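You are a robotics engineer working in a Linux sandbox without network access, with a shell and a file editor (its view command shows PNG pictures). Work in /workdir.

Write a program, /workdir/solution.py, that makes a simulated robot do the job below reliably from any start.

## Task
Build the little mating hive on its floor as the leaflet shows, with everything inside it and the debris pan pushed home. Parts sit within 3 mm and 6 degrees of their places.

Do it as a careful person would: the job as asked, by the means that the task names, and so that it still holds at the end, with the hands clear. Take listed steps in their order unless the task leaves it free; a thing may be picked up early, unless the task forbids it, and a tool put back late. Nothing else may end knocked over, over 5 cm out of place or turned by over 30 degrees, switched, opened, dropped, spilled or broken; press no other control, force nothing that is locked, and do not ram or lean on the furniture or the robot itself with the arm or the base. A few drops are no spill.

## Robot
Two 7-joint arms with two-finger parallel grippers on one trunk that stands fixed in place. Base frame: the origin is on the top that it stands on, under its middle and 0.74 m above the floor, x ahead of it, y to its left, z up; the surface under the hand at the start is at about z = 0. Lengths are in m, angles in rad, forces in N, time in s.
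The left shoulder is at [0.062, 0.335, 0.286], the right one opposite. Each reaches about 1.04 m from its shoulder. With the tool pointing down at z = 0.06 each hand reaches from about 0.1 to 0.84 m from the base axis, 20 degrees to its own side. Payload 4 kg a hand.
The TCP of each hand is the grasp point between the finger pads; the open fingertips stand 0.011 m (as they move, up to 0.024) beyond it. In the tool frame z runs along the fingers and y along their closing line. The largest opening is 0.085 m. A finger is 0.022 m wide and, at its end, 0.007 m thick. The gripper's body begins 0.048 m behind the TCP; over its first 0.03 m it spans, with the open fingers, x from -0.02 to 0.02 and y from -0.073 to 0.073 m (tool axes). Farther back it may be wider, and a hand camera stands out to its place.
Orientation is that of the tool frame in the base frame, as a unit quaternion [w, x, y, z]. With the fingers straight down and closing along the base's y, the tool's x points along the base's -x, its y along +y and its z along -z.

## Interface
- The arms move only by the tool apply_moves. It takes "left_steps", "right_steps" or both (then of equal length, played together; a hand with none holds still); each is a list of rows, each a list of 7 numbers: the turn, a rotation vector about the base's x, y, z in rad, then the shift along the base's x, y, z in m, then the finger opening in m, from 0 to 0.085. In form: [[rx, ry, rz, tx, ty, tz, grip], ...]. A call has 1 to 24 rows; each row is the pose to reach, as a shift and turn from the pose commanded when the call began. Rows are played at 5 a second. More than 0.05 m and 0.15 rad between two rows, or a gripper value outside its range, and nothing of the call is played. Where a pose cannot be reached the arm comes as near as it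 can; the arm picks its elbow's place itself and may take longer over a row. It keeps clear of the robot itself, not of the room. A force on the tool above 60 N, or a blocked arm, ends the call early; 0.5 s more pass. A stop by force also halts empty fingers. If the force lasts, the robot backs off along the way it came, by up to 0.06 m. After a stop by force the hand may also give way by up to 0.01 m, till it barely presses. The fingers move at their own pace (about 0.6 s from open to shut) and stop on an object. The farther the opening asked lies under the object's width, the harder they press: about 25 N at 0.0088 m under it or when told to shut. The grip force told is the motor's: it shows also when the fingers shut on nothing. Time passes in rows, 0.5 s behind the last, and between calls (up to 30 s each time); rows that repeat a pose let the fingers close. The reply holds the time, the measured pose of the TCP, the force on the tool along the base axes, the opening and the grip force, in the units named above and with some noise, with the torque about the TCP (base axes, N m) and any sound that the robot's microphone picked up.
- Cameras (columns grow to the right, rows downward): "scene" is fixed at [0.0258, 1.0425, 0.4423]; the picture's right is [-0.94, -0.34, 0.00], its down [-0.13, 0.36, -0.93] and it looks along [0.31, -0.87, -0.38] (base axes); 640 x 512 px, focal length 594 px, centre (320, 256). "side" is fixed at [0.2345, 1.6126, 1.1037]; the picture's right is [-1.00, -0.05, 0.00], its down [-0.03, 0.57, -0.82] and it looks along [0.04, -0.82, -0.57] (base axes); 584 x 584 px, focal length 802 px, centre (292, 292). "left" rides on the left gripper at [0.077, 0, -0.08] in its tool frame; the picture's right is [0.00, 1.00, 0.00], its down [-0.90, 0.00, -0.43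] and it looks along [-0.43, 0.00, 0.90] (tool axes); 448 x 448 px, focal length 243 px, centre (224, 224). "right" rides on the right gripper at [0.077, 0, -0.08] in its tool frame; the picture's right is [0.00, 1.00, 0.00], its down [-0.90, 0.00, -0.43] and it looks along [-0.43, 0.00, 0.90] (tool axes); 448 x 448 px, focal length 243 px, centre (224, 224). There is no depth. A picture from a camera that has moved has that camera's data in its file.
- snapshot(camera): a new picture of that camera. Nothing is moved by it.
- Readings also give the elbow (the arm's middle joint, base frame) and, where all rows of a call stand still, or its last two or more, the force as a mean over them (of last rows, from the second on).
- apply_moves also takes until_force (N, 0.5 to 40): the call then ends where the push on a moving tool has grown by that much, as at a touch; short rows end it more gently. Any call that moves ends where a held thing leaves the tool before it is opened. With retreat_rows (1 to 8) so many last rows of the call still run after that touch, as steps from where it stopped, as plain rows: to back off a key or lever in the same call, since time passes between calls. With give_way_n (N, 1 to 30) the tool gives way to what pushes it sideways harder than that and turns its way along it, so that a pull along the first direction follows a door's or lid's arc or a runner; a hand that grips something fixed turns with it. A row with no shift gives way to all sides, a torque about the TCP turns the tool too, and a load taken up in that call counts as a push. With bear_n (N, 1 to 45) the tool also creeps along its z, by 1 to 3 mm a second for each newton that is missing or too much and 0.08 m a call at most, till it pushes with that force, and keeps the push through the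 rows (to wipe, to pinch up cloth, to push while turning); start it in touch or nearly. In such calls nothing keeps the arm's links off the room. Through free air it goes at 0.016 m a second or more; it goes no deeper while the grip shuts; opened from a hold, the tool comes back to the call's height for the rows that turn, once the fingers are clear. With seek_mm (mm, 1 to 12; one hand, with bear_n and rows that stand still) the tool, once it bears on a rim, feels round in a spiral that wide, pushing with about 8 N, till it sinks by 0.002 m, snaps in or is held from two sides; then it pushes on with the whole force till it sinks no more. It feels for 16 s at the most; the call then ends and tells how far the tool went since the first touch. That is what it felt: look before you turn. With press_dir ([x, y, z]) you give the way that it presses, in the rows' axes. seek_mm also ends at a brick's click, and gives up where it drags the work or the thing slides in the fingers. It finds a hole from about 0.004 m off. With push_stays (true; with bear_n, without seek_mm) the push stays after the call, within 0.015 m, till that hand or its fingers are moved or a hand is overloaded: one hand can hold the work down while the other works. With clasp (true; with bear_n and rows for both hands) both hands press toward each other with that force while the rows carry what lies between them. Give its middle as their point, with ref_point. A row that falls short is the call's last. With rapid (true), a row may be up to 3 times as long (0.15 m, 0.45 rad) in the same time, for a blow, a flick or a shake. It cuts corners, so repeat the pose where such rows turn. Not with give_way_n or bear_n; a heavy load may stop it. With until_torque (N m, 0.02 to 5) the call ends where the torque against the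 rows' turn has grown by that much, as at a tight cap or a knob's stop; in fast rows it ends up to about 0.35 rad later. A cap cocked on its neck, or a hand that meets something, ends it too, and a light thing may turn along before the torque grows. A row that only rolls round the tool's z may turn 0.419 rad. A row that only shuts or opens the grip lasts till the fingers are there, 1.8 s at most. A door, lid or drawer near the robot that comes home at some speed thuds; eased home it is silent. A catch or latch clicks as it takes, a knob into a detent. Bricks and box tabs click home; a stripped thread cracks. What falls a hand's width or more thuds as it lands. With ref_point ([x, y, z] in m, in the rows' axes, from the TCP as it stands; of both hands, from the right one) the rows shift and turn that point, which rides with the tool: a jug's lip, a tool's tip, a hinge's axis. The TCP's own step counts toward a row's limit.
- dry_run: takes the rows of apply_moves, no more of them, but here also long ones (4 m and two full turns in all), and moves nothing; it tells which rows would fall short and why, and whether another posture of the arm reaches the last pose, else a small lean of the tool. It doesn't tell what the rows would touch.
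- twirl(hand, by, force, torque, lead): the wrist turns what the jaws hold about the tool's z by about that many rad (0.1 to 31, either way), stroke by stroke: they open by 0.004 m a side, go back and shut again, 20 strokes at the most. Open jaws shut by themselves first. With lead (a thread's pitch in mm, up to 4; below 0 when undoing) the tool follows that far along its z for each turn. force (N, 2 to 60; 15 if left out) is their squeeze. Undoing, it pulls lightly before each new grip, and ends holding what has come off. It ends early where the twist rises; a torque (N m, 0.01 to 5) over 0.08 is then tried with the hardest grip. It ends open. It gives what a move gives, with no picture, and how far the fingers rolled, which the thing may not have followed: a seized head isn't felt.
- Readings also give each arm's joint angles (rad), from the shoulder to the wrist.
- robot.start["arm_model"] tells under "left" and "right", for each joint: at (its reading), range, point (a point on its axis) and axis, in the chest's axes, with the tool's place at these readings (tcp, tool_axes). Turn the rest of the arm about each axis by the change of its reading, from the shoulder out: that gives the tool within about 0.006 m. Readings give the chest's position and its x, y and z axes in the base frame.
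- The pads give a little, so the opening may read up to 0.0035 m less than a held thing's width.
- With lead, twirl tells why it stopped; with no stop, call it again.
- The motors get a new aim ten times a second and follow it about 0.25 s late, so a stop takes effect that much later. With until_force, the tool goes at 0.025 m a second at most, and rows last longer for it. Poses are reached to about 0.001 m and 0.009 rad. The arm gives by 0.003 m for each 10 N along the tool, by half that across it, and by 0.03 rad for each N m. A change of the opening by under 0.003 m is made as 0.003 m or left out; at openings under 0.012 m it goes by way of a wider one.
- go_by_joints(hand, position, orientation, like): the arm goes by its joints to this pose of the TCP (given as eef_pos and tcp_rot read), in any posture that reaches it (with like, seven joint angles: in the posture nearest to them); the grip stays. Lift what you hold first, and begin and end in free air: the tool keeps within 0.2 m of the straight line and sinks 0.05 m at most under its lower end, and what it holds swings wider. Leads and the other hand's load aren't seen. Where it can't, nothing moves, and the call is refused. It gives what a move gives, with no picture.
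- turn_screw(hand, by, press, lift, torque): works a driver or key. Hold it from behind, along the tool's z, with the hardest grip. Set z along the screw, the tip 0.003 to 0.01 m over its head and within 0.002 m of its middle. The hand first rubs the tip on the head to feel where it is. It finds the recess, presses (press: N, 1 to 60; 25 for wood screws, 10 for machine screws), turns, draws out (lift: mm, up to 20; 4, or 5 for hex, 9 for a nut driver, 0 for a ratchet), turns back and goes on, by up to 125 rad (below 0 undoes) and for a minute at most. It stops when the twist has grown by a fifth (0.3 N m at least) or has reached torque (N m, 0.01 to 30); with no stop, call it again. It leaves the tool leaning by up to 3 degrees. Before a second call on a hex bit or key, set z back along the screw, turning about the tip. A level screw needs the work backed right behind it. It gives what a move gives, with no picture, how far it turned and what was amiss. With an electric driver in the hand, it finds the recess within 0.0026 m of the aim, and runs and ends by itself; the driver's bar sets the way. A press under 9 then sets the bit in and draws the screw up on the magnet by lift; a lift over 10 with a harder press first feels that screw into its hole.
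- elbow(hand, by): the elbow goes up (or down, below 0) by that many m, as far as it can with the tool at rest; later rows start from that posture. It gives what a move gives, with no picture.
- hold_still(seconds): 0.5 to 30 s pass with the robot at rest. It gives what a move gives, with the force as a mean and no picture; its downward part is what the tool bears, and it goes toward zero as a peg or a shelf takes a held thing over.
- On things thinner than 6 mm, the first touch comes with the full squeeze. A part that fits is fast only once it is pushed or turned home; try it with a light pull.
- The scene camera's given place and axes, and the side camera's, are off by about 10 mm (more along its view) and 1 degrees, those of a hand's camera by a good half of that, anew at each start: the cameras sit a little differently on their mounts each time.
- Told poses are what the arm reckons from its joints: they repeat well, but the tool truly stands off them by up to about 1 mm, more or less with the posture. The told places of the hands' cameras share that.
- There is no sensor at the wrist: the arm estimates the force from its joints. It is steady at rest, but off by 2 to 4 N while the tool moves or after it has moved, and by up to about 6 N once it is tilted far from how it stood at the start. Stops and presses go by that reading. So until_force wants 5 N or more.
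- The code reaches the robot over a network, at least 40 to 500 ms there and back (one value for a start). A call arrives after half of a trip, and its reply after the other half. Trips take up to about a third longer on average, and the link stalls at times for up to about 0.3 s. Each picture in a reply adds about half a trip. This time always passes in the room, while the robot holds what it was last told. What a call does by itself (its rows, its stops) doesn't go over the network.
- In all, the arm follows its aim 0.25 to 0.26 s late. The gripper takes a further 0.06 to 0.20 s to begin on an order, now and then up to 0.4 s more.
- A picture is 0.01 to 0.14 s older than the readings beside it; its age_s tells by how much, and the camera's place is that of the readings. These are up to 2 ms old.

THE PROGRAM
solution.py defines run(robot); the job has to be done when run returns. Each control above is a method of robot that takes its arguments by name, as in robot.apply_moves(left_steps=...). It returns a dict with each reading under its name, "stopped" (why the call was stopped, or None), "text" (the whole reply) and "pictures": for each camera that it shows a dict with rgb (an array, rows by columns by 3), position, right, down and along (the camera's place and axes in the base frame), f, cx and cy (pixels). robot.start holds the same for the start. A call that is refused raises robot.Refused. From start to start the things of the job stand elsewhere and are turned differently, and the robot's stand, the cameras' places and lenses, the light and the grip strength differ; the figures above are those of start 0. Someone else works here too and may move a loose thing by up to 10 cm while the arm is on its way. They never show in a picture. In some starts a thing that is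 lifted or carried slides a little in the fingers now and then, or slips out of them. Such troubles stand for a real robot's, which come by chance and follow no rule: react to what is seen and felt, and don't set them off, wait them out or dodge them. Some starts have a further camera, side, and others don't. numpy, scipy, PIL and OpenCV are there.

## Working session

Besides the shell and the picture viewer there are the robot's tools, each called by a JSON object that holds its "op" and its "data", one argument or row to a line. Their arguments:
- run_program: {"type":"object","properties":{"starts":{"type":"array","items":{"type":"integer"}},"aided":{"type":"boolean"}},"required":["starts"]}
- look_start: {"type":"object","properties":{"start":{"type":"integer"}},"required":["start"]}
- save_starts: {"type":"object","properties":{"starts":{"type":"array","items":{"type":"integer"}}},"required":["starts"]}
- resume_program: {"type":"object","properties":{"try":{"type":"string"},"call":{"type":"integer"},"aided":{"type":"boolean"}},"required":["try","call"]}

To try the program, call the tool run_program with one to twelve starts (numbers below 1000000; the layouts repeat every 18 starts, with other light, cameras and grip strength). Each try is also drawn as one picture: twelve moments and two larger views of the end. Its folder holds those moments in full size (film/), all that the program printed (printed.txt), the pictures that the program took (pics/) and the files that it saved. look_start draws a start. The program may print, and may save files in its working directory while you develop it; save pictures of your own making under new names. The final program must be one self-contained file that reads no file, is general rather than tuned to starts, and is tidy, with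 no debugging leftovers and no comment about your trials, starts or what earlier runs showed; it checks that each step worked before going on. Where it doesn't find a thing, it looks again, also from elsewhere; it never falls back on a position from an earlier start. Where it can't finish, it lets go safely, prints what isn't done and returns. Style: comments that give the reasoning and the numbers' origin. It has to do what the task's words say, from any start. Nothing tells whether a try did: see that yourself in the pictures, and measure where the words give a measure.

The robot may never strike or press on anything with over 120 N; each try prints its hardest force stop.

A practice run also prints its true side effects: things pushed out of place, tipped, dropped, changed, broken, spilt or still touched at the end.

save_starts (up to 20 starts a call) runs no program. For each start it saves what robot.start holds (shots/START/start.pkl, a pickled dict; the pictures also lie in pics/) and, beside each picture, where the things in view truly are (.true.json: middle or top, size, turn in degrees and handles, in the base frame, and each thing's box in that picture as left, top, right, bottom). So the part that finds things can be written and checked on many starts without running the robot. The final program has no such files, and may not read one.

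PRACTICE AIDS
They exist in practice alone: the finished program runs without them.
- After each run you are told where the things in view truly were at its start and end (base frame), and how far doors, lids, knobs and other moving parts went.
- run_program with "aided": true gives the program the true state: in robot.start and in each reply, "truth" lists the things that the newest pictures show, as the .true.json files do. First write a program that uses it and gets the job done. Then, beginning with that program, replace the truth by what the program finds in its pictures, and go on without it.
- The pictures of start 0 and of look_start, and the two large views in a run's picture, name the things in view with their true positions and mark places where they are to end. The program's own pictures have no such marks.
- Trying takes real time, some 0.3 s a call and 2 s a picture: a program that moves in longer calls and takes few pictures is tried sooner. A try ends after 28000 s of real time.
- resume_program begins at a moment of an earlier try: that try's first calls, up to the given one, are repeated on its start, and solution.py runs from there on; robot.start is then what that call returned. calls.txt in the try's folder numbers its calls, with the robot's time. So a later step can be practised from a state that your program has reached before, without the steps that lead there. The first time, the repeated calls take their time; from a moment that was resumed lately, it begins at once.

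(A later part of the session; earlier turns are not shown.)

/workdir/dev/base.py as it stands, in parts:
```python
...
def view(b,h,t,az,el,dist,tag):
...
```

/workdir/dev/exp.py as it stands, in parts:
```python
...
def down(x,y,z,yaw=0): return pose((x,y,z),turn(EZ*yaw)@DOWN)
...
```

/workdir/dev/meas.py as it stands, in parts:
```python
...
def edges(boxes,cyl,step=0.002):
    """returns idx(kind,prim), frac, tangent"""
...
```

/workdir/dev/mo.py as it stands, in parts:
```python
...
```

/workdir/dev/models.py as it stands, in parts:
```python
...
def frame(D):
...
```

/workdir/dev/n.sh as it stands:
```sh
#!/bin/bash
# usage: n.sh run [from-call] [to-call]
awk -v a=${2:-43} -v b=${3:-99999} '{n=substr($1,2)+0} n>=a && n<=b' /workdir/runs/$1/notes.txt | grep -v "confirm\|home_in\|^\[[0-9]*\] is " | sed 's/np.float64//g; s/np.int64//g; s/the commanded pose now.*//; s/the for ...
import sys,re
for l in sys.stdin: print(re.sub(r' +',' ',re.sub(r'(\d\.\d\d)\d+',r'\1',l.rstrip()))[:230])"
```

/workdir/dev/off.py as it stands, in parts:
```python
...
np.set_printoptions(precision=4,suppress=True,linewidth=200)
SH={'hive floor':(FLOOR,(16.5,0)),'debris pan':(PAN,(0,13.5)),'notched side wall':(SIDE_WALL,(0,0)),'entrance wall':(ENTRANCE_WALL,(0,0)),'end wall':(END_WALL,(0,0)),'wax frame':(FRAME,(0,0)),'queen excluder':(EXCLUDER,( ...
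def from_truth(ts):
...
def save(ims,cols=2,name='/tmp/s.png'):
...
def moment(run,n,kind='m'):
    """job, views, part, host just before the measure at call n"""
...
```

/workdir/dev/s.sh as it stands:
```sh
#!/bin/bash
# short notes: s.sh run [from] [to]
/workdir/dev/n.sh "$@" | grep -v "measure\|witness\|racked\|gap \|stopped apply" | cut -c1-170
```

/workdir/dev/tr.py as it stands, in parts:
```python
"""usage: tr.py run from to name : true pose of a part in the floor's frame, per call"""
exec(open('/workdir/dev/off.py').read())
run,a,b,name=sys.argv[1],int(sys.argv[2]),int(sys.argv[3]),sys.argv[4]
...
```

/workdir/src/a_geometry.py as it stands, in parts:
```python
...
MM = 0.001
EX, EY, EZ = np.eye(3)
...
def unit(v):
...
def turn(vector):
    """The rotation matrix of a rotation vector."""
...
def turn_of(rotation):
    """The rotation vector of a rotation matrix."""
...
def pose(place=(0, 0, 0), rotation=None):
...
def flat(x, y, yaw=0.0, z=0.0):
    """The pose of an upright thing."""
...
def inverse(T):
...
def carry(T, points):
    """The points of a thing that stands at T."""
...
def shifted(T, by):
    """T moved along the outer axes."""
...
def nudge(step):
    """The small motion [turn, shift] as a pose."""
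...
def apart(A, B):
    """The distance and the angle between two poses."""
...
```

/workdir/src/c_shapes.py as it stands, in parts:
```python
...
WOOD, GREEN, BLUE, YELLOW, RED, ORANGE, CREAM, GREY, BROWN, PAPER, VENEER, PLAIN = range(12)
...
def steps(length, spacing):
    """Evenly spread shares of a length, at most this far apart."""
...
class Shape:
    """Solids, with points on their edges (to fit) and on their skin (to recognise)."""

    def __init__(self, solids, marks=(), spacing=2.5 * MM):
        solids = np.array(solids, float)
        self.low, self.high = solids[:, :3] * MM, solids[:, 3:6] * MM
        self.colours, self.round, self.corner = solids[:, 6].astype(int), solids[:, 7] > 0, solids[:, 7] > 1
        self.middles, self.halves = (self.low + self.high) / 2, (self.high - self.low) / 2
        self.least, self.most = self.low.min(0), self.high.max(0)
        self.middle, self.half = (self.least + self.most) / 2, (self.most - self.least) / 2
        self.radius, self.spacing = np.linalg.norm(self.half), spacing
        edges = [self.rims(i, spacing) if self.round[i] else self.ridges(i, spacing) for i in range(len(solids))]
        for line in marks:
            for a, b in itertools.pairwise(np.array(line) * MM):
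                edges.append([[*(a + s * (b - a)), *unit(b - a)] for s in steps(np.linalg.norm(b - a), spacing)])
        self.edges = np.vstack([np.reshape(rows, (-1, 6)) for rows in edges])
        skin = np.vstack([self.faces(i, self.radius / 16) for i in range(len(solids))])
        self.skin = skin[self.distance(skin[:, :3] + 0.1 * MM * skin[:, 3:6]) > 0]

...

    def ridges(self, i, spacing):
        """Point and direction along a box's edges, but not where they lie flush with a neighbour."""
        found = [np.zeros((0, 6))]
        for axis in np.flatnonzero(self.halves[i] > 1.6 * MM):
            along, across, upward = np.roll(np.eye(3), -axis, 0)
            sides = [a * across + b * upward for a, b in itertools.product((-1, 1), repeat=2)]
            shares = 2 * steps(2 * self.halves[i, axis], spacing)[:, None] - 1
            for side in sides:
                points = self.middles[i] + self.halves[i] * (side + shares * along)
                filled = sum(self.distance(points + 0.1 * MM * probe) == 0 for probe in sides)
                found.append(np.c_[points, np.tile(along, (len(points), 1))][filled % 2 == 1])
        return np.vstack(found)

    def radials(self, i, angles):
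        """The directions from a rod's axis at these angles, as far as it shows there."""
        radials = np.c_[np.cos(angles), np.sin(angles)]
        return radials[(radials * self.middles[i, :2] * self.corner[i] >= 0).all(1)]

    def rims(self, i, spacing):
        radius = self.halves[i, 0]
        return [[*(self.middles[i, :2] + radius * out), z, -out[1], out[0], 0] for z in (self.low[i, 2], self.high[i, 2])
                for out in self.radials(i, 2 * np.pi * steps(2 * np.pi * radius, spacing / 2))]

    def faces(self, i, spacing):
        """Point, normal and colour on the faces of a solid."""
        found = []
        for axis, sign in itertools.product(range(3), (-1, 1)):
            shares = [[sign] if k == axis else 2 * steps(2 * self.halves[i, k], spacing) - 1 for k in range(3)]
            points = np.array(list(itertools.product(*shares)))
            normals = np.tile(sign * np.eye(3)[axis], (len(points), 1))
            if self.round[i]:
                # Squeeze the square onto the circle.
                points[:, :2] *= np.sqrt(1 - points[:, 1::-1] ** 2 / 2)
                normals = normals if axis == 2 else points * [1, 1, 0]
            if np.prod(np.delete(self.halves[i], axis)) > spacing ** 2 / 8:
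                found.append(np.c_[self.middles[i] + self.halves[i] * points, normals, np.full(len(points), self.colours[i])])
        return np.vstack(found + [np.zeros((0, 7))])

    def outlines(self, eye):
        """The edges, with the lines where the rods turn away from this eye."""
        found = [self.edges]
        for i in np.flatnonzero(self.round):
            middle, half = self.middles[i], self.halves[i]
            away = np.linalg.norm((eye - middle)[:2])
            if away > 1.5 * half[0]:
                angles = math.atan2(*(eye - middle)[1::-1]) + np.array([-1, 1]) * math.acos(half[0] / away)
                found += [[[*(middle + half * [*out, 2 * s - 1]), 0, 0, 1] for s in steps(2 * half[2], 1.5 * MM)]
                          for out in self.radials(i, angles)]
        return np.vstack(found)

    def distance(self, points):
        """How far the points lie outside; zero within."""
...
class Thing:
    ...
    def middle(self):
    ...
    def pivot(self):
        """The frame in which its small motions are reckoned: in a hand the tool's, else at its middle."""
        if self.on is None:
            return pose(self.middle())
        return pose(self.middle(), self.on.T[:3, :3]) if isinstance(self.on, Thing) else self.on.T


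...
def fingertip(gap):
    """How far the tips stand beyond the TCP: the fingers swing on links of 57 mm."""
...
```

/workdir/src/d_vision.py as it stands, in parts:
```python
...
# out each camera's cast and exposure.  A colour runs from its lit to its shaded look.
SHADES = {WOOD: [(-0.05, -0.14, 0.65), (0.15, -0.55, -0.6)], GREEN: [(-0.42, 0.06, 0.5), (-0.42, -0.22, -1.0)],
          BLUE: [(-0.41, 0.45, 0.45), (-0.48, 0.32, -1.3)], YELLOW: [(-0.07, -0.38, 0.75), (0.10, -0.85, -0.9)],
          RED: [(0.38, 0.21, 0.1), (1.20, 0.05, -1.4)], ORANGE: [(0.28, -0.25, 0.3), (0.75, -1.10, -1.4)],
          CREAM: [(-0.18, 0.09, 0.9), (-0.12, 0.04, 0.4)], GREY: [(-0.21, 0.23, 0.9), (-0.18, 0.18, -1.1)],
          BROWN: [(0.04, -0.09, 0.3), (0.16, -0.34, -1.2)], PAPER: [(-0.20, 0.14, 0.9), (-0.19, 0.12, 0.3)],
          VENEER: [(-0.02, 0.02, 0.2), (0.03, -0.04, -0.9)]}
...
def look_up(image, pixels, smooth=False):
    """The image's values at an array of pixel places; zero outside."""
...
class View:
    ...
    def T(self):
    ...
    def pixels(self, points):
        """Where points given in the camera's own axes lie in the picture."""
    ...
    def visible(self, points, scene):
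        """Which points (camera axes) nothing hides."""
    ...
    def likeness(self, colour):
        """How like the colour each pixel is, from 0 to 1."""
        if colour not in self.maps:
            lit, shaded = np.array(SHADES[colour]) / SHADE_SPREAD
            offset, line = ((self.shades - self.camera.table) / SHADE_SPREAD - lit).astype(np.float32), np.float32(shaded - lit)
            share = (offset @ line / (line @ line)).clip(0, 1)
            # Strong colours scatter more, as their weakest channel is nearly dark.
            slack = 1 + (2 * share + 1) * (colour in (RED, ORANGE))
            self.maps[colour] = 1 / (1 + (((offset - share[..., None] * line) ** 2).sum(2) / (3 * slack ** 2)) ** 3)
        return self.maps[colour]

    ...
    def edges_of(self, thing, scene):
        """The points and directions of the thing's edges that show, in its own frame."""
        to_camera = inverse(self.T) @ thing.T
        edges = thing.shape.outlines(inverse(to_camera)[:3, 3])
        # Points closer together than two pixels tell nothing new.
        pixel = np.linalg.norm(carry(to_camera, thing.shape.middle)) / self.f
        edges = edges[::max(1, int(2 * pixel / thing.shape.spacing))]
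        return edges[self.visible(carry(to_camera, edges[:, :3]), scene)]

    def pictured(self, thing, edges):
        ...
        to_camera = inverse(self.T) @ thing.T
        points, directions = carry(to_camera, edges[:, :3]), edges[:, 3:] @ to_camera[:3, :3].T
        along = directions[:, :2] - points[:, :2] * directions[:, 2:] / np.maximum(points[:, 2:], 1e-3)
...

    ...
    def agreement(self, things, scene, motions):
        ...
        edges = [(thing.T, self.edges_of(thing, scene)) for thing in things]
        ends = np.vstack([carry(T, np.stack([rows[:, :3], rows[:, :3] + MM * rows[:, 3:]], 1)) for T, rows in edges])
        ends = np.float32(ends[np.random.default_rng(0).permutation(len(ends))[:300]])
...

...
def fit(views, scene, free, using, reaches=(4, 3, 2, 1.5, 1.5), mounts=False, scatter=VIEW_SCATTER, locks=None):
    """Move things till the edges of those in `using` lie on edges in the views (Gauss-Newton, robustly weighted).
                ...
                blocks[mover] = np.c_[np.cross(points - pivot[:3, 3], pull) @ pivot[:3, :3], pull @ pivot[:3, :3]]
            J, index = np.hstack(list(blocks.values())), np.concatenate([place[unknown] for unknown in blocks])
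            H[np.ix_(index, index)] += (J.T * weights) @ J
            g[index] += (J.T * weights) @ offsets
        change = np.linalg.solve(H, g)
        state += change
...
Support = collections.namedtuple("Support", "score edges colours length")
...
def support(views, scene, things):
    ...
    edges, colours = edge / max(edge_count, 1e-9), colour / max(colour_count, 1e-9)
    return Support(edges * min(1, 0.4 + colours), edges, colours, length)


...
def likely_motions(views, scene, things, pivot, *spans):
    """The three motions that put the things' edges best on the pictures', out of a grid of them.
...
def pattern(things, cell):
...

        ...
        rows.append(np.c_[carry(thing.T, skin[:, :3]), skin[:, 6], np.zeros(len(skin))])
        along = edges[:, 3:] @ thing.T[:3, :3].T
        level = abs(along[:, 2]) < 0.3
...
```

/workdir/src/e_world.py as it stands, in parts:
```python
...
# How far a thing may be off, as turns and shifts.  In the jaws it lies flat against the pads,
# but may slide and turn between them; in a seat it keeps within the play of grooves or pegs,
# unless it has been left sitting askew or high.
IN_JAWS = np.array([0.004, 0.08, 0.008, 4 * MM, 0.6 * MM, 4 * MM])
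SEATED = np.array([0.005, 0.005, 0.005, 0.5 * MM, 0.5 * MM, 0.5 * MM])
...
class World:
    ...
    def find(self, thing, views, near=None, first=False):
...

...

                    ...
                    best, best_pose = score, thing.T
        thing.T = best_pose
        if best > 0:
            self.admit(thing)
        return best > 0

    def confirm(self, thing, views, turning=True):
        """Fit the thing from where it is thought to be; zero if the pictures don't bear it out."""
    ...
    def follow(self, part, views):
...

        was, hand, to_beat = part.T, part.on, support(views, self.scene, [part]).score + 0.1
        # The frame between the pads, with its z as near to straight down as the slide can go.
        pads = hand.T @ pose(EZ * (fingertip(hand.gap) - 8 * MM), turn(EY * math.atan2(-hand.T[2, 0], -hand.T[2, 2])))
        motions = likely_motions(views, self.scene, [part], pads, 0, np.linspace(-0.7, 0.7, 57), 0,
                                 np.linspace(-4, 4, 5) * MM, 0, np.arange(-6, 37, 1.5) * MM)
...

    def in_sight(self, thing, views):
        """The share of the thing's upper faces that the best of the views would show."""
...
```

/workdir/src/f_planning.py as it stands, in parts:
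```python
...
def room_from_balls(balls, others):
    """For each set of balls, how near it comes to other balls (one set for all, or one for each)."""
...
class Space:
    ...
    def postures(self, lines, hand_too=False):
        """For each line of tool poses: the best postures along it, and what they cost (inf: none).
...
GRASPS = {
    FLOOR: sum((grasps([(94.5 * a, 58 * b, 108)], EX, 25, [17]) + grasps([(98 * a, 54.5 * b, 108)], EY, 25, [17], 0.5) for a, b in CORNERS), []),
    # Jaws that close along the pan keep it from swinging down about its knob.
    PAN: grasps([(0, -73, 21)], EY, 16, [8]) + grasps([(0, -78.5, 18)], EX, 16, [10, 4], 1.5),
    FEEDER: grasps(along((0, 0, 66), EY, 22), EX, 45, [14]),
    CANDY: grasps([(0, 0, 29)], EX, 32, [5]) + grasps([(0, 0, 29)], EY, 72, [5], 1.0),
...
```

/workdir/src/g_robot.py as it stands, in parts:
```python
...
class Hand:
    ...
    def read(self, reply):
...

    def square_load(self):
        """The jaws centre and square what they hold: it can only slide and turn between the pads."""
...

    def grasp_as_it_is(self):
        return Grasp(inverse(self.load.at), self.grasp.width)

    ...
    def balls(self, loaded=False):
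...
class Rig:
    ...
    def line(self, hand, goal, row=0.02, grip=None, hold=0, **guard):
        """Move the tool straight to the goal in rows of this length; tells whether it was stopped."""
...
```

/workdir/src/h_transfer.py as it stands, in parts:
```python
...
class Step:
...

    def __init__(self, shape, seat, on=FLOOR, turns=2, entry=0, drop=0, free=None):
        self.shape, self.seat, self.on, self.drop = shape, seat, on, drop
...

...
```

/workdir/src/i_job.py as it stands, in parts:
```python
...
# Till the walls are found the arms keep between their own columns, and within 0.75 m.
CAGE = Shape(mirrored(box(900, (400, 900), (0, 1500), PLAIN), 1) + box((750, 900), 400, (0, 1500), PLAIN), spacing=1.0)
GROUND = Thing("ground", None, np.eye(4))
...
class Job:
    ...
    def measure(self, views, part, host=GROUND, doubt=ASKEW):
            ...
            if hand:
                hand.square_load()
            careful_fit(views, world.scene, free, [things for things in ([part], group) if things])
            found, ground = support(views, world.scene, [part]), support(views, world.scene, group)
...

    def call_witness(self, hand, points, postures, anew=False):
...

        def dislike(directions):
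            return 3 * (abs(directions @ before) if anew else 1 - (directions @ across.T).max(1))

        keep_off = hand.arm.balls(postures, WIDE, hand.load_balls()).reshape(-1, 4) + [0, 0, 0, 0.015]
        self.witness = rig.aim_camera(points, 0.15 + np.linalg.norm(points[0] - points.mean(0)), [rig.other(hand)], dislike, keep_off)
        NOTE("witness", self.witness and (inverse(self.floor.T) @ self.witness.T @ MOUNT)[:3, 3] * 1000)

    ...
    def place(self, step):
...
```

View /tmp/s.png

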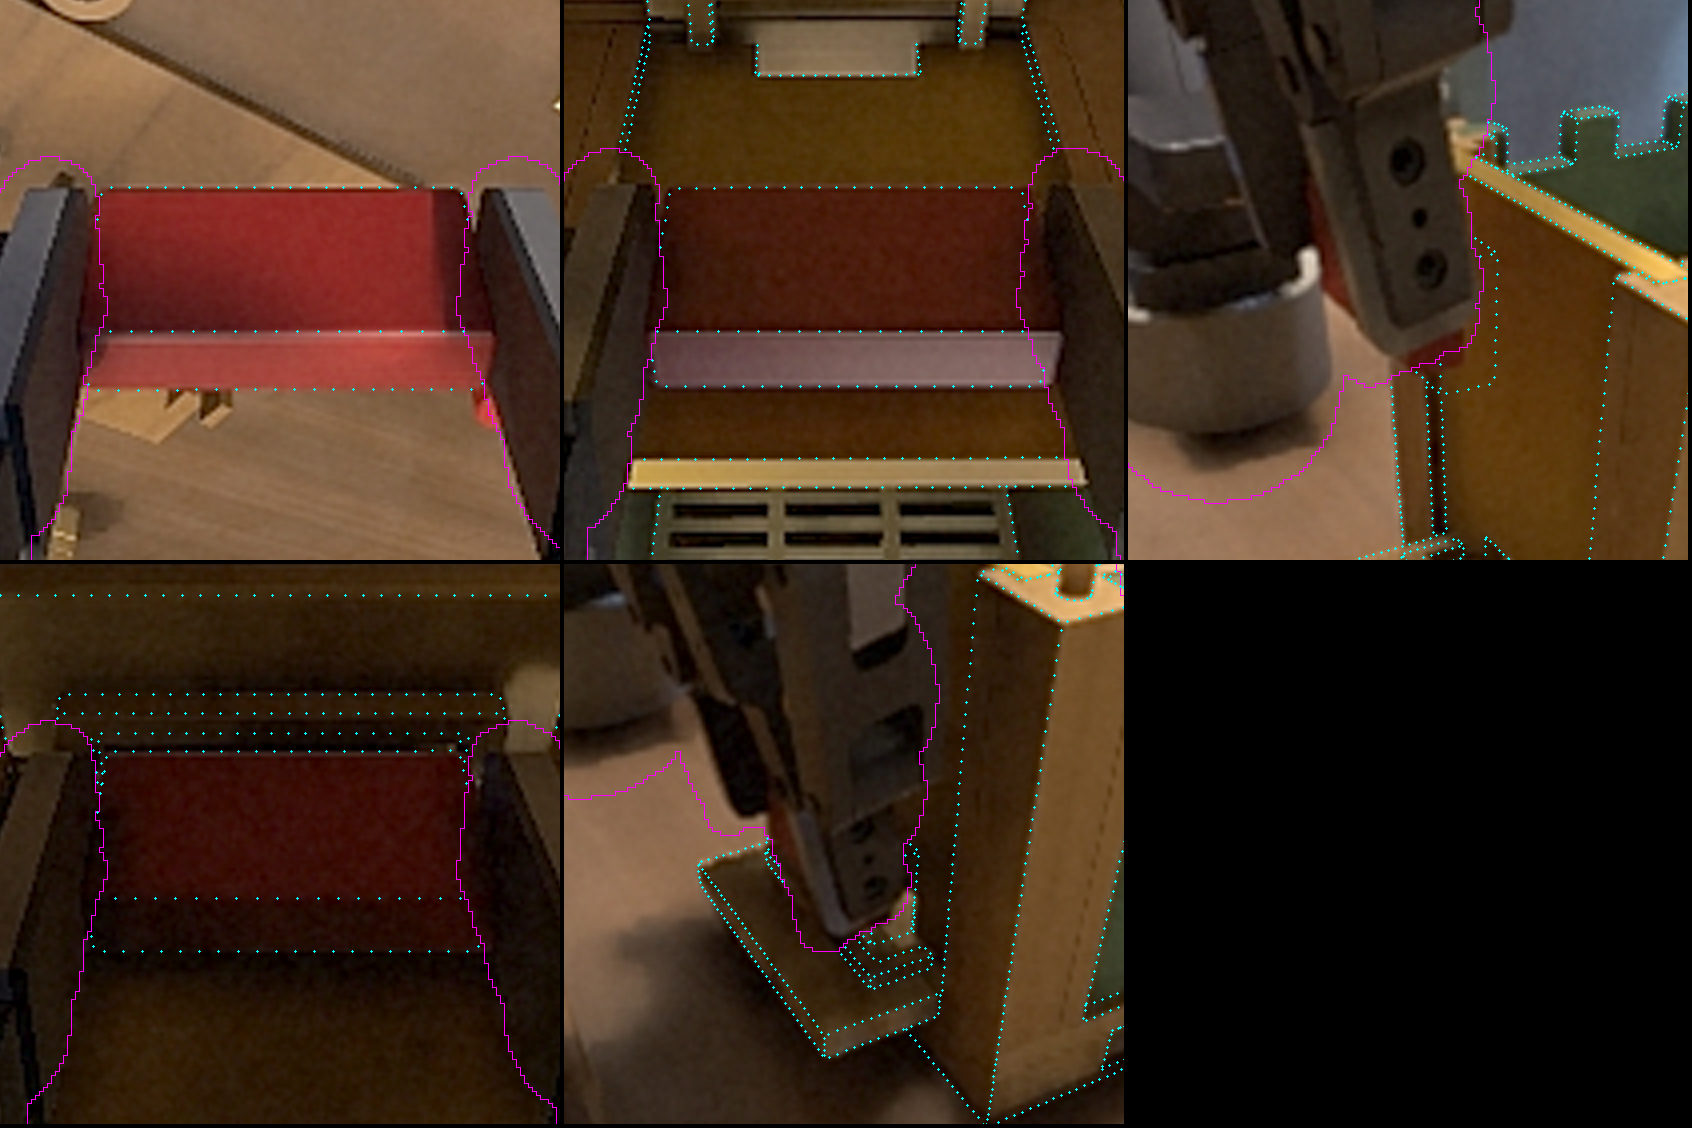

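```bash
cd /workdir && dev/s.sh 019_start4 | grep -v "lined\|CHECKPOINT" | head -70; echo; dev/s.sh 019_start17 | head -40; grep confirm runs/019_start17/notes.txt | tail -12 | cut -c1-150
```

```text
[56] lifted 0.31 0.65
[69] seated -1.12 <0.2 -130.2 1.0 yaw -0.32 tilt 0.10> [-0.1 0. 4.9]
[74] TAKE debris pan left lean 0 [ 0. -73. 37.92] [0. 1. 0.] open 40 cost 0.03
[91] pan gripped <1.5 -128.1 0.3 yaw -0.49 tilt 0.10>
[107] PUSH left [ 0. -96. 30.94] 3.01e-06
[126] CHECK debris pan 1.59 1.34
[126] TAKE feeder left lean 0 [ 0. 0. 74.24] [1. 0. 0.] open 69 cost 0.09
[140] lifted 0.65 0.69
[166] entered False 3.3 [-2. -0.2 3.1]
[173] CHECK feeder 1.53 1.1
[173] TAKE candy right lean 0 [ 0. 0. 47.92] [-1. -0. -0.] open 56 cost 0.61
[188] lifted 2.46 0.25
[197] wide 0.53 0.54 ((0.00), 0.03)
[203] wide 0.60 0.59 ((0.00), 0.06)
[211] entered False 6.46 [ 1.5 3.3 -0.5]
[213] seated 22.3 <0.7 0.3 57.6 yaw -179.78 tilt 0.08> [ 3.1 1.2 -0.1]
[220] CHECK candy 3.5 0.67
[220] TAKE end wall left lean 12 [ 3.53 0. 107.61] [0. 1. 0.] open 32 cost 1.33
[235] wide 0.44 0.48 ((0.00), 0.00)
[235] lifted 0.27 0.08
[261] entered False 5.55 [-2.4 -1.6 -0.9]
[263] seated 100 <98.1 0.5 25.6 yaw -89.81 tilt 0.27> [-1.4 -1.6 3.1]
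[270] CHECK end wall 0.69 0.51
[270] TAKE entrance wall left lean 12 [ 1.66 0. 98.81] [0. 1. 0.] open 32 cost 0.43
[284] lifted 4.26 0.30
[309] entered False 5.4 [-2. -2.4 -1. ]
[311] seated 99.1 <-97.8 0.4 26.9 yaw 89.94 tilt 0.06> [-2.2 -0.1 4.5]
[318] CHECK entrance wall 1.73 0.38
[318] TAKE side wall left lean 12 [ 2.07 0. 94.77] [-0. -1. -0.] open 32 cost 0.86
[332] lifted 0.33 0.14
[357] entered False 5.76 [-2. 0.5 -1.5]
[359] seated 99.6 <0.1 58.3 26.2 yaw 0.18 tilt 0.20> [-2.5 0.8 1.3]
[366] CHECK side wall 1.01 0.25
[366] TAKE side wall left lean 12 [ 2.07 0. 94.77] [0. 1. 0.] open 32 cost 0.48
[380] lifted 1.23 0.28
[406] entered False 6.26 [-2.3 -0.4 -1.1]
[408] seated 100 <-0.2 -58.0 25.8 yaw 0.05 tilt 0.10> [-1.4 -1.3 4.2]
[415] CHECK side wall 0.52 0.17
[415] TAKE excluder right lean 12 [ 0. 3.31 109.61 ] [-1. -0. -0.] open 30 cost 0.63
[431] lifted 1.18 0.92
[456] entered False 5.65 [2.8 1.3 0.4]
[457] seated 9.18 <24.3 0.5 26.7 yaw 179.87 tilt 0.24> [0. 2.2 5.2]
[464] CHECK excluder 1.22 0.40
[464] TAKE entrance block left lean 48 [-10.68 0. 26.61] [-0. -1. -0.] open 74 cost 7.05
[482] lifted 5.34 1.55
[489] seated 1.15 <300.3 -100.0 -1.2 yaw -89.94 tilt 0.09> [ 0.6 -2.8 -0.8]
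[494] TROUBLE the entrance block has to be taken afresh
[494] TAKE entrance block right lean 12 [-10.48 0. 31.06] [-0. -1. -0.] open 74 cost 1.71
[503] TROUBLE the entrance block has moved
[503] TAKE entrance block left lean 48 [ 0. 13.37 28.03] [1. 0. 0.] open 36 cost 4.31
[510] TROUBLE the entrance block has moved
[510] TAKE entrance block right lean 12 [-10.48 0. 31.06] [-0. -1. -0.] open 74 cost 1.71
[517] TROUBLE the entrance block has moved
[517] TAKE entrance block left lean 48 [ 0. 13.37 28.03] [1. 0. 0.] open 36 cost 4.31
[524] TROUBLE the entrance block has moved
[524] TAKE entrance block right lean 12 [10.48 0. 31.06] [0. 1. 0.] open 74 cost 1.72
[531] TROUBLE the entrance block has moved
[531] Traceback (most recent call last):

[56] lifted 1.37 0.13
[68] seated -2.05 <0.3 -130.1 1.8 yaw -0.22 tilt 0.18> [-0.6 2. -1.7]
[77] TAKE debris pan left lean 0 [ 0. -73. 37.92] [0. 1. 0.] open 40 cost 0.04
[95] pan gripped <0.7 -130.0 0.3 yaw -0.37 tilt 0.22>
[103] lined up <-0.0 -125.8 6.0 yaw 0.04 tilt 0.19>
[111] PUSH left [ 0. -96. 30.94] 1.04e-06
[129] CHECK debris pan 1.87 1.06
[129] CHECKPOINT after debris pan cpu 71 wall 479
[129] TAKE feeder right lean 24 [ 0. -3.35 73.53] [-1. -0. -0.] open 69 cost 1.86
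[138] TROUBLE the feeder has moved
[138] TAKE feeder right lean 36 [ 0. -17.15 72.67] [1. 0. 0.] open 69 cost 5.11
[143] TROUBLE the feeder isn't where it was
[147] TAKE feeder right lean 36 [ 0. 17.15 72.67] [-1. -0. -0.] open 69 cost 5.07
[152] TROUBLE the feeder isn't where it was
[155] TAKE feeder right lean 36 [ 0. -17.15 72.67] [1. 0. 0.] open 69 cost 5.07
[160] TROUBLE the feeder isn't where it was
[163] TAKE feeder right lean 36 [ 0. -17.15 72.67] [1. 0. 0.] open 69 cost 5.07
[168] TROUBLE the feeder has moved
[168] TAKE feeder right lean 36 [ 0. -26.84 72.67] [-1. -0. -0.] open 69 cost 4.22
[174] TROUBLE the feeder has moved
[174] Traceback (most recent call last):
[160] confirm feeder <28.7 -456.3 -0.1 yaw -133.63 tilt 0.14> Support(score=np.float64(0.48706754090905247), edges=np.float64(0.7465555571685585), col
[160] confirm feeder <29.0 -456.4 -0.1 yaw 46.25 tilt 0.03> Support(score=np.float64(0.48828287081138577), edges=np.float64(0.7378289408314453), colou
[160] confirm feeder <83.5 -382.9 -0.0 yaw 176.97 tilt 0.00> Support(score=np.float64(0.09217257024815478), edges=np.float64(0.14726782607407032), col
[160] confirm feeder <53.3 -421.8 -0.0 yaw 44.54 tilt 0.01> Support(score=np.float64(0.25340885357168835), edges=np.float64(0.36318576311727024), colo
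[163] confirm feeder <29.0 -455.9 0.0 yaw -133.85 tilt 0.13> Support(score=np.float64(0.5754008405715031), edges=np.float64(0.792110054471592), colour
[163] confirm feeder <59.4 -425.8 0.0 yaw 43.54 tilt 0.01> Support(score=np.float64(0.23675280541186425), edges=np.float64(0.27999946529009756), colou
[168] confirm feeder <28.5 -456.2 -0.1 yaw -133.91 tilt 0.15> Support(score=np.float64(0.49736940890075165), edges=np.float64(0.7190209283846355), col
[168] confirm feeder <28.1 -457.8 -0.0 yaw 43.64 tilt 0.02> Support(score=np.float64(0.3538371110786325), edges=np.float64(0.5240226960190547), colour
[168] confirm feeder <58.4 -425.7 0.0 yaw 46.67 tilt 0.00> Support(score=np.float64(0.3357753776294759), edges=np.float64(0.4557039105265773), colours
[168] confirm feeder <81.4 -381.0 -0.0 yaw 177.02 tilt 0.00> Support(score=np.float64(0.21378823270504613), edges=np.float64(0.31438942481514753), col
[174] confirm feeder <58.3 -426.5 0.0 yaw 45.80 tilt 0.05> Support(score=np.float64(0.14250857181384477), edges=np.float64(0.2337511145159234), colour
[174] confirm feeder <26.9 -455.8 -0.1 yaw 46.26 tilt 0.11> Support(score=np.float64(0.7996039126013347), edges=np.float64(0.8150198453300218), colour
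```

```bash
cd /workdir && dev/n.sh 019_start1 347 362;  python3 dev/tr.py 019_start1 225 265 "end wall"; python3 dev/mo.py 019_start1 242,256 150 2
```

```text
[347] measure entrance wall <-97.2 0.2 26.4 yaw 89.39 tilt 0.38> in hand [0.97 0.12 0.37] base [-0.10 0.55 -0.01] [ 0.73 0.73 0.89 524. ] [ 0.81 0.81 0.83 5500. ] [(0.77), (0.7)]
[347] CHECK entrance wall 0.94 0.71
[347] CHECKPOINT after entrance wall cpu 150 wall 1123
[347] TAKE side wall left lean 12 [-2.07 0. 94.77] [0. 1. 0.] open 32 cost 1.01
[352] racked side wall <308.4 383.7 7.5 yaw -93.88 tilt 0.44> Support(score=(0.82), edges=(0.82), colours=(0.76), length=(530))
[355] racked side wall <309.3 383.3 7.7 yaw -93.96 tilt 0.85> Support(score=(0.66), edges=(0.84), colours=(0.39), length=(662))
[357] gap 8.1 of 8
[358] stopped apply_moves stopped in row 5 (left hand): the held thing left the tool; the commanded pose is now the measured one
[358] TROUBLE the side wall didn't come up
[362] TAKE side wall left lean 12 [-2.07 0. 94.77] [0. 1. 0.] open 32 cost 1.36
225 snapshot floor 242.9 106.5 87
245 go_by_jo floor 242.9 106.5 87 | 99.6 2.1 foot 158 yaw 90 tilt 1
246 go_by_jo floor 242.9 106.5 87 | 99.6 2.1 foot 157 yaw 90 tilt 1
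251 apply_mo floor 242.9 106.5 87 | 98.7 0.0 foot 158 yaw 90 tilt 1
252 apply_mo floor 242.9 106.5 87 | 98.7 0.0 foot 129 yaw 90 tilt 1
257 apply_mo floor 242.9 106.5 87 | 98.7 0.0 foot 130 yaw 89 tilt 1
258 apply_mo floor 242.9 106.5 87 | 98.7 0.0 foot 131 yaw 89 tilt 1
259 apply_mo floor 242.9 106.5 87 | 98.6 1.0 foot 130 yaw 89 tilt 1
260 apply_mo floor 242.9 106.5 87 | 98.7 0.0 foot 131 yaw 89 tilt 1
261 apply_mo floor 242.9 106.5 87 | 98.7 0.0 foot 125 yaw 89 tilt 0
measure end wall <219.6 384.4 154.8 r -3.68 -2.87 -93.64> in hand [-6.62 0.0901 1.27] base [0 0 0] [0.623 0.842 0.34 120] [0 0 0 0] [0.84]
slips ['[-0.0045 -0.182 0.234 -0.202 0.0591 -0.0253]']
measure end wall <98.3 0.1 129.6 r 0.02 -0.04 90.16> in hand [0.258 -0.543 0.245] base [-0.0341 -0.112 0.0257] [0.346 0.757 0.0576 470] [0.762 0.762 0.83 5.95e+03] [0.68 0.78]
   wide 0.387 0.446 [0.00134 0.00607]
measure end wall <97.3 0.2 128.6 r 0.55 0.06 90.38> in hand [-0.405 0.782 0.995] base [0.00475 0.243 -0.0143] [0.383 0.832 0.0606 466] [0.76 0.76 0.832 5.95e+03] [0.67 0.89]
slips ['[0.987 -1.92 -0.546 0.536 0.049 0.234]', '[0.0766 1.05 0.692 0.126 0.0863 -0.0367]']
```

```bash
cd /workdir && cat > dev/col.py <<'E'
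"""collect colour samples from recorded moments"""
exec(open('/workdir/dev/off.py').read())
import functools
records=functools.lru_cache(4)(records)
out=[]
for run in sys.argv[2:]:
    fs=sorted(glob.glob(f'/workdir/runs/{run}/[ml]_*.pkl'),key=lambda f:int(f.split('_')[-1][:-4]))
    for f in fs[::2]:
        kind,n=os.path.basename(f)[:-4].split('_')
        try: job,V,part,host=moment(run,int(n),kind)
        except Exception as e: continue
        W=job.world
        for v in V:
            for t in W.scene:
                if t.shape not in GRASPS: continue
                s=support([v],W.scene,[t])
                if s.edges<0.5 or s.length<60: continue
                tc=inverse(v.T)@t.T; sk=t.shape.skin[t.shape.skin[:,6]!=PLAIN][::5]; p=carry(tc,sk[:,:3]); fac=-(unit(p)*(sk[:,3:6]@tc[:3,:3].T)).sum(1)
                sh=fac>0.3; sh[sh]=v.visible(p[sh],W.scene)
                px=v.pixels(p[sh]); g=np.hypot(*(look_up(x,px).mean(-1) for x in v.slopes))/look_up(v.faint,px) if sh.any() else np.zeros(0)
                val=look_up(v.shades,px)-v.camera.table
                k=np.flatnonzero(g<0.7)[::3]
                out.append(np.c_[val[k],sk[sh,6][k],(sk[sh,3:6]@t.T[2,:3])[k],np.full(len(k),int(run.split('start')[1]))])
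np.save(sys.argv[1],np.vstack(out))
E
(python3 dev/col.py /tmp/c1.npy 019_start1 & python3 dev/col.py /tmp/c2.npy 019_start4 019_start17; wait)
cat > dev/colplot.py <<'E'
exec(open('/workdir/dev/off.py').read())
D=np.vstack([np.load(f) for f in sys.argv[1:]]); ims=[]
names='WOOD GREEN BLUE YELLOW RED ORANGE CREAM GREY BROWN'.split()
for c,nm in enumerate(names):
    d=D[D[:,3]==c]; im=np.full((260,420,3),255,np.uint8)
    X=lambda z:int((z+3)*100); Y=lambda a:int(130-a*80)
    for a in (-1,0,1): cv2.line(im,(0,Y(a)),(420,Y(a)),(220,220,220))
    for z in (-2,-1,0,1): cv2.line(im,(X(z),0),(X(z),260),(220,220,220))
    for r in d[np.random.permutation(len(d))[:3000]]:
        cv2.circle(im,(X(r[2]),Y(r[0])),0,(255,0,0)); cv2.circle(im,(X(r[2]),Y(r[1])),0,(0,0,255))
    for a,b in itertools.pairwise(SHADES[c]):
        for k in (0,1): cv2.line(im,(X(a[2]),Y(a[k])),(X(b[2]),Y(b[k])),(0,0,0),1)
    cv2.putText(im,nm+' %d'%len(d),(5,15),0,.5,(0,0,0)); ims.append(im)
save(ims,3)
E
python3 dev/colplot.py /tmp/c1.npy /tmp/c2.npy
```

```text
(no output)
```

View /tmp/s.png

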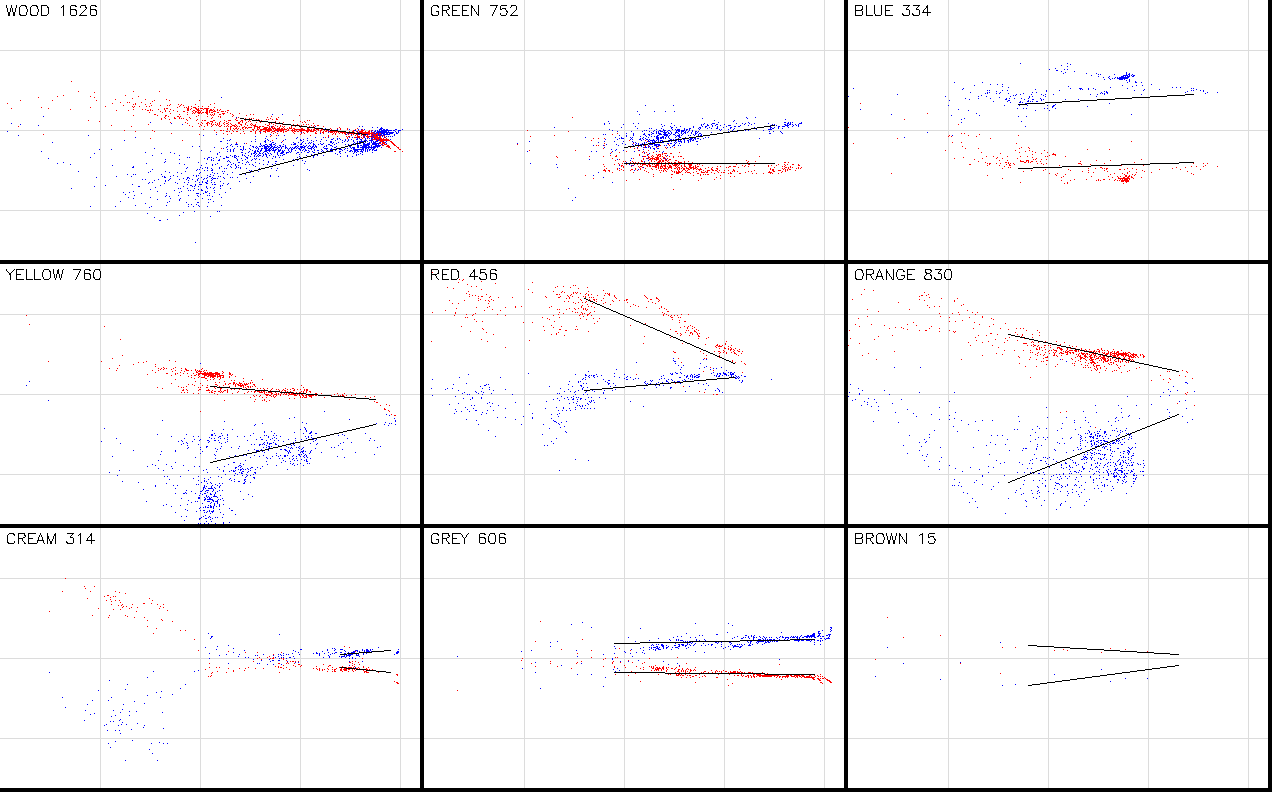

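```bash
cd /workdir && cp -r src /tmp/src_019 && python3 - <<'E'
p='src/c_shapes.py'; s=open(p).read()
s=s.replace('''    """Solids, with points on their edges (to fit) and on their skin (to recognise)."""

    def __init__(self, solids, marks=(), spacing=2.5 * MM):
        solids = np.array(solids, float)
''','''    """Solids, with points on their edges (to fit) and on their skin (to recognise).

    An edge's row has the point, the direction, the way in to where the bevelled edge shows,
    and the edge's number.  turns tells in how many ways round the shape looks the same.
    """

    def __init__(self, solids, marks=(), spacing=2.5 * MM, bevel=0.0, turns=1):
        solids, self.bevel, self.turns = np.array(solids, float), bevel * MM, turns
''')
s=s.replace('''        edges = [self.rims(i, spacing) if self.round[i] else self.ridges(i, spacing) for i in range(len(solids))]
        for line in marks:
            for a, b in itertools.pairwise(np.array(line) * MM):
                edges.append([[*(a + s * (b - a)), *unit(b - a)] for s in steps(np.linalg.norm(b - a), spacing)])
        self.edges = np.vstack([np.reshape(rows, (-1, 6)) for rows in edges])
''','''        edges = [edge for i in range(len(solids)) for edge in (self.rims if self.round[i] else self.ridges)(i)]
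        edges += [[[*(a + b) / 2, *unit(b - a), 0, 0, 0] for a, b in itertools.pairwise(np.array(line) * MM)] for line in marks]
        self.edges = np.array([[*row, number] for number, edge in enumerate(edges) for row in edge])
''')
a=s.index('    def ridges('); b=s.index('    def radials(')
s=s[:a]+'''    def ridges(self, i):
        """A box's edges, but not where they lie flush with a neighbour."""
        for axis in np.flatnonzero(self.halves[i] > 1.6 * MM):
            along, across, upward = np.roll(np.eye(3), -axis, 0)
            sides = [a * across + b * upward for a, b in itertools.product((-1, 1), repeat=2)]
            shares = 2 * steps(2 * self.halves[i, axis], self.spacing)[:, None] - 1
            for side in sides:
                points = self.middles[i] + self.halves[i] * (side + shares * along)
                filled = sum(self.distance(points + 0.1 * MM * probe) == 0 for probe in sides)
                yield np.c_[points, np.tile(along, (len(points), 1)), np.outer(filled == 1, -side / 2)][filled % 2 == 1]

'''+s[b:]
a=s.index('    def rims('); b=s.index('    def faces(')
s=s[:a]+'''    def rims(self, i):
        radius = self.halves[i, 0]
        for z, inward in (self.low[i, 2], 0.5), (self.high[i, 2], -0.5):
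            yield [[*(self.middles[i, :2] + radius * out), z, -out[1], out[0], 0, *-out / 2, inward]
                   for out in self.radials(i, 2 * np.pi * steps(2 * np.pi * radius, self.spacing / 2))]

'''+s[b:]
s=s.replace('''                found += [[[*(middle + half * [*out, 2 * s - 1]), 0, 0, 1] for s in steps(2 * half[2], 1.5 * MM)]
                          for out in self.radials(i, angles)]''','''                for out in self.radials(i, angles):
                    found.append([[*(middle + half * [*out, 2 * s - 1]), *EZ, 0, 0, 0, -len(found)] for s in steps(2 * half[2], 1.5 * MM)])''')
for nm in ('FEEDER','CANDY','END_WALL','ENTRANCE_WALL','EXCLUDER','BLOCK','FRAME','ROOF','CELL'):
    i=s.index('\n'+nm+' = Shape('); 
    # find the closing bracket
    d=0; j=s.index('(',i)
    while True:
        d+= s[j]=='('; d-= s[j]==')'
        if d==0: break
        j+=1
    s=s[:j]+(', turns=24' if nm=='CELL' else ', turns=2')+s[j:]
s=s.replace('''        """The frame in which its small motions are reckoned: in a hand the tool's, else at its middle."""
        if self.on is None:
            return pose(self.middle())
        return pose(self.middle(), self.on.T[:3, :3]) if isinstance(self.on, Thing) else self.on.T''','''        """The frame in which its small motions are reckoned: in a hand between the pads, else at its middle."""
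        if self.on is None:
            return pose(self.middle())
        return pose(self.middle(), self.on.T[:3, :3]) if isinstance(self.on, Thing) else self.on.pads()

    def turn_toward(self, T):
        """Of the ways round that look the same, take the one nearest to this pose."""
        ways = [self.T @ flat(0, 0, 2 * np.pi * i / self.shape.turns) for i in range(self.shape.turns)]
        self.T = min(ways, key=lambda way: apart(way, T)[1])''')
open(p,'w').write(s)

p='src/d_vision.py'; s=open(p).read()
s=s.replace('''            share = (offset @ line / (line @ line)).clip(0, 1)
            # Strong colours scatter more, as their weakest channel is nearly dark.
            slack = 1 + (2 * share + 1) * (colour in (RED, ORANGE))
''','''            share = (offset @ line / (line @ line)).clip(0, 1.3)
            # Colours scatter more in the shade, and the more the darker their weakest channel is.
            slack = 1 + 0.7 * share + {RED: 1, ORANGE: 1, YELLOW: 0.5, BLUE: 0.5}.get(colour, 0) * (1 + 1.5 * share)
''')
s=s.replace("CREAM: [(-0.18, 0.09, 0.9), (-0.12, 0.04, 0.4)]","CREAM: [(-0.18, 0.09, 0.9), (-0.09, 0.0, -0.2)]")
s=s.replace("BLUE: [(-0.41, 0.45, 0.45), (-0.48, 0.32, -1.3)]","BLUE: [(-0.47, 0.52, 0.45), (-0.48, 0.42, -1.3)]")
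s=s.replace("WOOD: [(-0.05, -0.14, 0.65), (0.15, -0.55, -0.6)]","WOOD: [(-0.05, -0.14, 0.65), (0.17, -0.52, -0.9)]")
s=s.replace('''        return edges[self.visible(carry(to_camera, edges[:, :3]), scene)]''','''        edges = edges[self.visible(carry(to_camera, edges[:, :3]), scene)]
        return np.c_[edges[:, :3] + thing.shape.bevel * edges[:, 6:9], edges[:, 3:6], edges[:, 9]]''')
s=s.replace("The points and directions of the thing's edges that show, in its own frame.","Point, direction and number of the thing's edges as far as they show, in its own frame.")
s=s.replace("edges[:, 3:] @ to_camera[:3, :3].T","edges[:, 3:6] @ to_camera[:3, :3].T").replace("MM * rows[:, 3:]], 1)","MM * rows[:, 3:6]], 1)").replace("along = edges[:, 3:] @ thing.T","along = edges[:, 3:6] @ thing.T")
s=s.replace('''            J, index = np.hstack(list(blocks.values())), np.concatenate([place[unknown] for unknown in blocks])
            H[np.ix_(index, index)] += (J.T * weights) @ J
            g[index] += (J.T * weights) @ offsets
''','''            rows, index = np.column_stack([*blocks.values(), offsets]), np.concatenate([place[unknown] for unknown in blocks])
            # A whole edge may be off by 0.2 mm in the shape and 0.15 pixels in the picture,
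            # which no number of points on it averages out.
            members = (np.unique(edges[:, 6])[:, None] == edges[:, 6]) * weights
            sums, variance = members @ rows, (0.2 * MM * view.f / points[:, 2].mean()) ** 2 + 0.15 ** 2
            products = (rows.T * weights) @ rows - (sums.T / (members.sum(1) + 1 / variance)) @ sums
            H[np.ix_(index, index)] += products[:-1, :-1]
            g[index] += products[:-1, -1]
''')
s=s.replace("Support(edges * min(1, 0.4 + colours)","Support(edges * min(1, 0.5 + colours)")
open(p,'w').write(s)

p='src/e_world.py'; s=open(p).read()
s=s.replace("IN_JAWS = np.array([0.004, 0.08, 0.008, 4 * MM, 0.6 * MM, 4 * MM])","IN_JAWS = np.array([0.005, 0.08, 0.008, 0.8 * MM, 0.6 * MM, 3 * MM])")
s=s.replace("# but may slide and turn between them;","# but may slide down and turn between them;")
s=s.replace('''        thing.T = best_pose
        if best > 0:''','''        thing.T = best_pose
        thing.turn_toward(was)
        if best > 0:''')
s=s.replace('''        was, hand, to_beat = part.T, part.on, support(views, self.scene, [part]).score + 0.1
        # The frame between the pads, with its z as near to straight down as the slide can go.
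        pads = hand.T @ pose(EZ * (fingertip(hand.gap) - 8 * MM), turn(EY * math.atan2(-hand.T[2, 0], -hand.T[2, 2])))
        motions = likely_motions(views, self.scene, [part], pads, 0,''','''        was, to_beat = part.T, support(views, self.scene, [part]).score + 0.1
        motions = likely_motions(views, self.scene, [part], part.pivot(), 0,''')
open(p,'w').write(s)

p='src/g_robot.py'; s=open(p).read()
a=s.index('    def square_load('); b=s.index('    def grasp_as_it_is(')
s=s[:a]+'''    def pads(self):
        """The frame between the pads, 8 mm from their ends, with its z as near to straight down as a slide can go."""
        return self.T @ pose(EZ * (fingertip(self.gap) - 8 * MM), turn(EY * math.atan2(-self.T[2, 0], -self.T[2, 2])))

    def square_load(self, free=(0, 1, 0, 0, 0, 1)):
        """The jaws centre and square what they hold: it can only swing between the pads and slide down."""
        pads, gripped = self.pads(), self.T @ inverse(self.grasp.tool)
        motion = inverse(pads) @ self.load.T @ inverse(gripped) @ pads
        self.load.T = pads @ nudge(np.r_[turn_of(motion), motion[:3, 3]] * free) @ inverse(pads) @ gripped

'''+s[b:]
open(p,'w').write(s)

p='src/i_job.py'; s=open(p).read()
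s=s.replace('''        hand.square_load()
        start, gripped = hand.aim, part.at''','''        hand.square_load((0, 1, 0, 1, 0, 1))
        start, gripped, hand.grasp = hand.aim, part.at, hand.grasp_as_it_is()''')
s=s.replace('''        def dislike(directions):
            return 3 * (abs(directions @ before) if anew else 1 - (directions @ across.T).max(1))
''','''        def dislike(directions):
            sights = np.linspace(0.01, 0.2, 20)[:, None, None, None] * directions[:, None] + points
            hidden = room_from_balls(np.concatenate([sights, 0 * sights[..., :1]], -1).transpose(1, 2, 0, 3), holder) < 2 * MM
            return 3 * (abs(directions @ before) if anew else 1 - (directions @ across.T).max(1)) + 2 * hidden.mean(1)

        holder = hand.arm.balls(postures[len(postures) // 2], hand.gap)[0]''')
open(p,'w').write(s)
E
cat > dev/bev.py <<'E'
"""fitted height of resting things for several bevels"""
exec(open('/workdir/dev/off.py').read())
records=functools.lru_cache(4)(records); res={}
for run in sys.argv[1:]:
    for f in sorted(glob.glob(f'/workdir/runs/{run}/l_*.pkl'))[:44]:
        n=int(os.path.basename(f)[2:-4])
        try: job,V,part,host=moment(run,n,'l')
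        except Exception as e: continue
        W=job.world; v=V[0]
        for t in list(W.scene):
            if t.shape not in GRASPS or np.linalg.norm(t.middle()-v.T[:3,3])>.27 or isinstance(t.on,Hand) or t.on is W.floor or W.in_sight(t,V)<.6: continue
            base=t.on or t
            if not W.confirm(base,V,False): continue
            T0=t.T; o=[]
            for b in (0,.5,1,1.5):
                t.shape.bevel=b*MM; t.T=T0; v.slip=np.zeros(6); t.T=shifted(t.T,EZ*((0.008 if t.on else 0)-t.T[2,3]))
                fit(V,W.scene,{t:np.array([.002,.002,.05,.005,.005,.02])},[t],(3,2,2,1.5,1.5,1.5),scatter=np.full(6,1e-5)); s=support(V,W.scene,[t]); o+=[(t.T[2,3]-(0.008 if t.on else 0))*1000,s.edges]
            t.shape.bevel=0; t.T=T0
            if max(o[1::2])>.6: res.setdefault(t.name,[]).append(o)
for k,r in res.items(): r=np.array(r); print('%-15s'%k,len(r),'z',np.median(r[:,::2],0).round(1),'+-',r[:,2].std().round(1),'edges',r[:,1::2].mean(0).round(3))
E
(python3 dev/bev.py 019_start1 > /tmp/b1.txt & python3 dev/bev.py 019_start4 019_start17 > /tmp/b2.txt; wait); cat /tmp/b1.txt; echo; cat /tmp/b2.txt
```

```text
feeder          1 z [-0.9 -0.   1.1  1.6] +- 0.0 edges [0.769 0.699 0.638 0.591]
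candy           1 z [-2.6 -0.9  0.7  2.2] +- 0.0 edges [0.812 0.795 0.777 0.775]
entrance wall   3 z [-1.6  0.4  1.6  2.7] +- 0.5 edges [0.943 0.93  0.823 0.665]
end wall        1 z [-1.9 -0.7  0.5  1.8] +- 0.0 edges [0.783 0.846 0.803 0.706]
side wall       11 z [-0.1  0.9  1.4  1.5] +- 2.8 edges [0.816 0.815 0.722 0.584]
queen cell      5 z [-0.6  1.8  4.2  6.8] +- 3.2 edges [0.869 0.867 0.843 0.813]
frame           39 z [-0.1  1.5  2.9  5.2] +- 0.5 edges [0.809 0.801 0.753 0.701]
excluder        1 z [1.  2.  3.1 3.7] +- 0.0 edges [0.95  0.912 0.803 0.676]
debris pan      3 z [1.  1.6 1.9 2.3] +- 0.6 edges [0.773 0.796 0.816 0.793]
entrance block  2 z [-4.2 -1.9  0.7  3.2] +- 1.7 edges [0.874 0.913 0.912 0.865]

feeder          6 z [-0.5  0.3  1.6  2.2] +- 1.3 edges [0.716 0.695 0.667 0.691]
candy           1 z [-2.4 -0.7  1.   2.5] +- 0.0 edges [0.816 0.812 0.802 0.774]
entrance wall   2 z [-1.7  1.1  4.5  8.1] +- 0.3 edges [0.887 0.883 0.826 0.719]
end wall        1 z [-1.5  0.4  1.6  2.8] +- 0.0 edges [0.796 0.886 0.902 0.806]
side wall       5 z [0.3 1.  1.4 1.6] +- 0.3 edges [0.845 0.828 0.731 0.599]
frame           3 z [-0.5  0.6  1.6  2.8] +- 2.5 edges [0.791 0.773 0.714 0.636]
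excluder        1 z [0.3 1.3 2.2 3.1] +- 0.0 edges [0.929 0.908 0.789 0.673]
entrance block  2 z [-6.6 -2.9  0.1  3.3] +- 0.6 edges [0.766 0.816 0.757 0.697]
debris pan      7 z [0.9 1.3 1.7 2.1] +- 0.6 edges [0.754 0.778 0.81  0.805]
```

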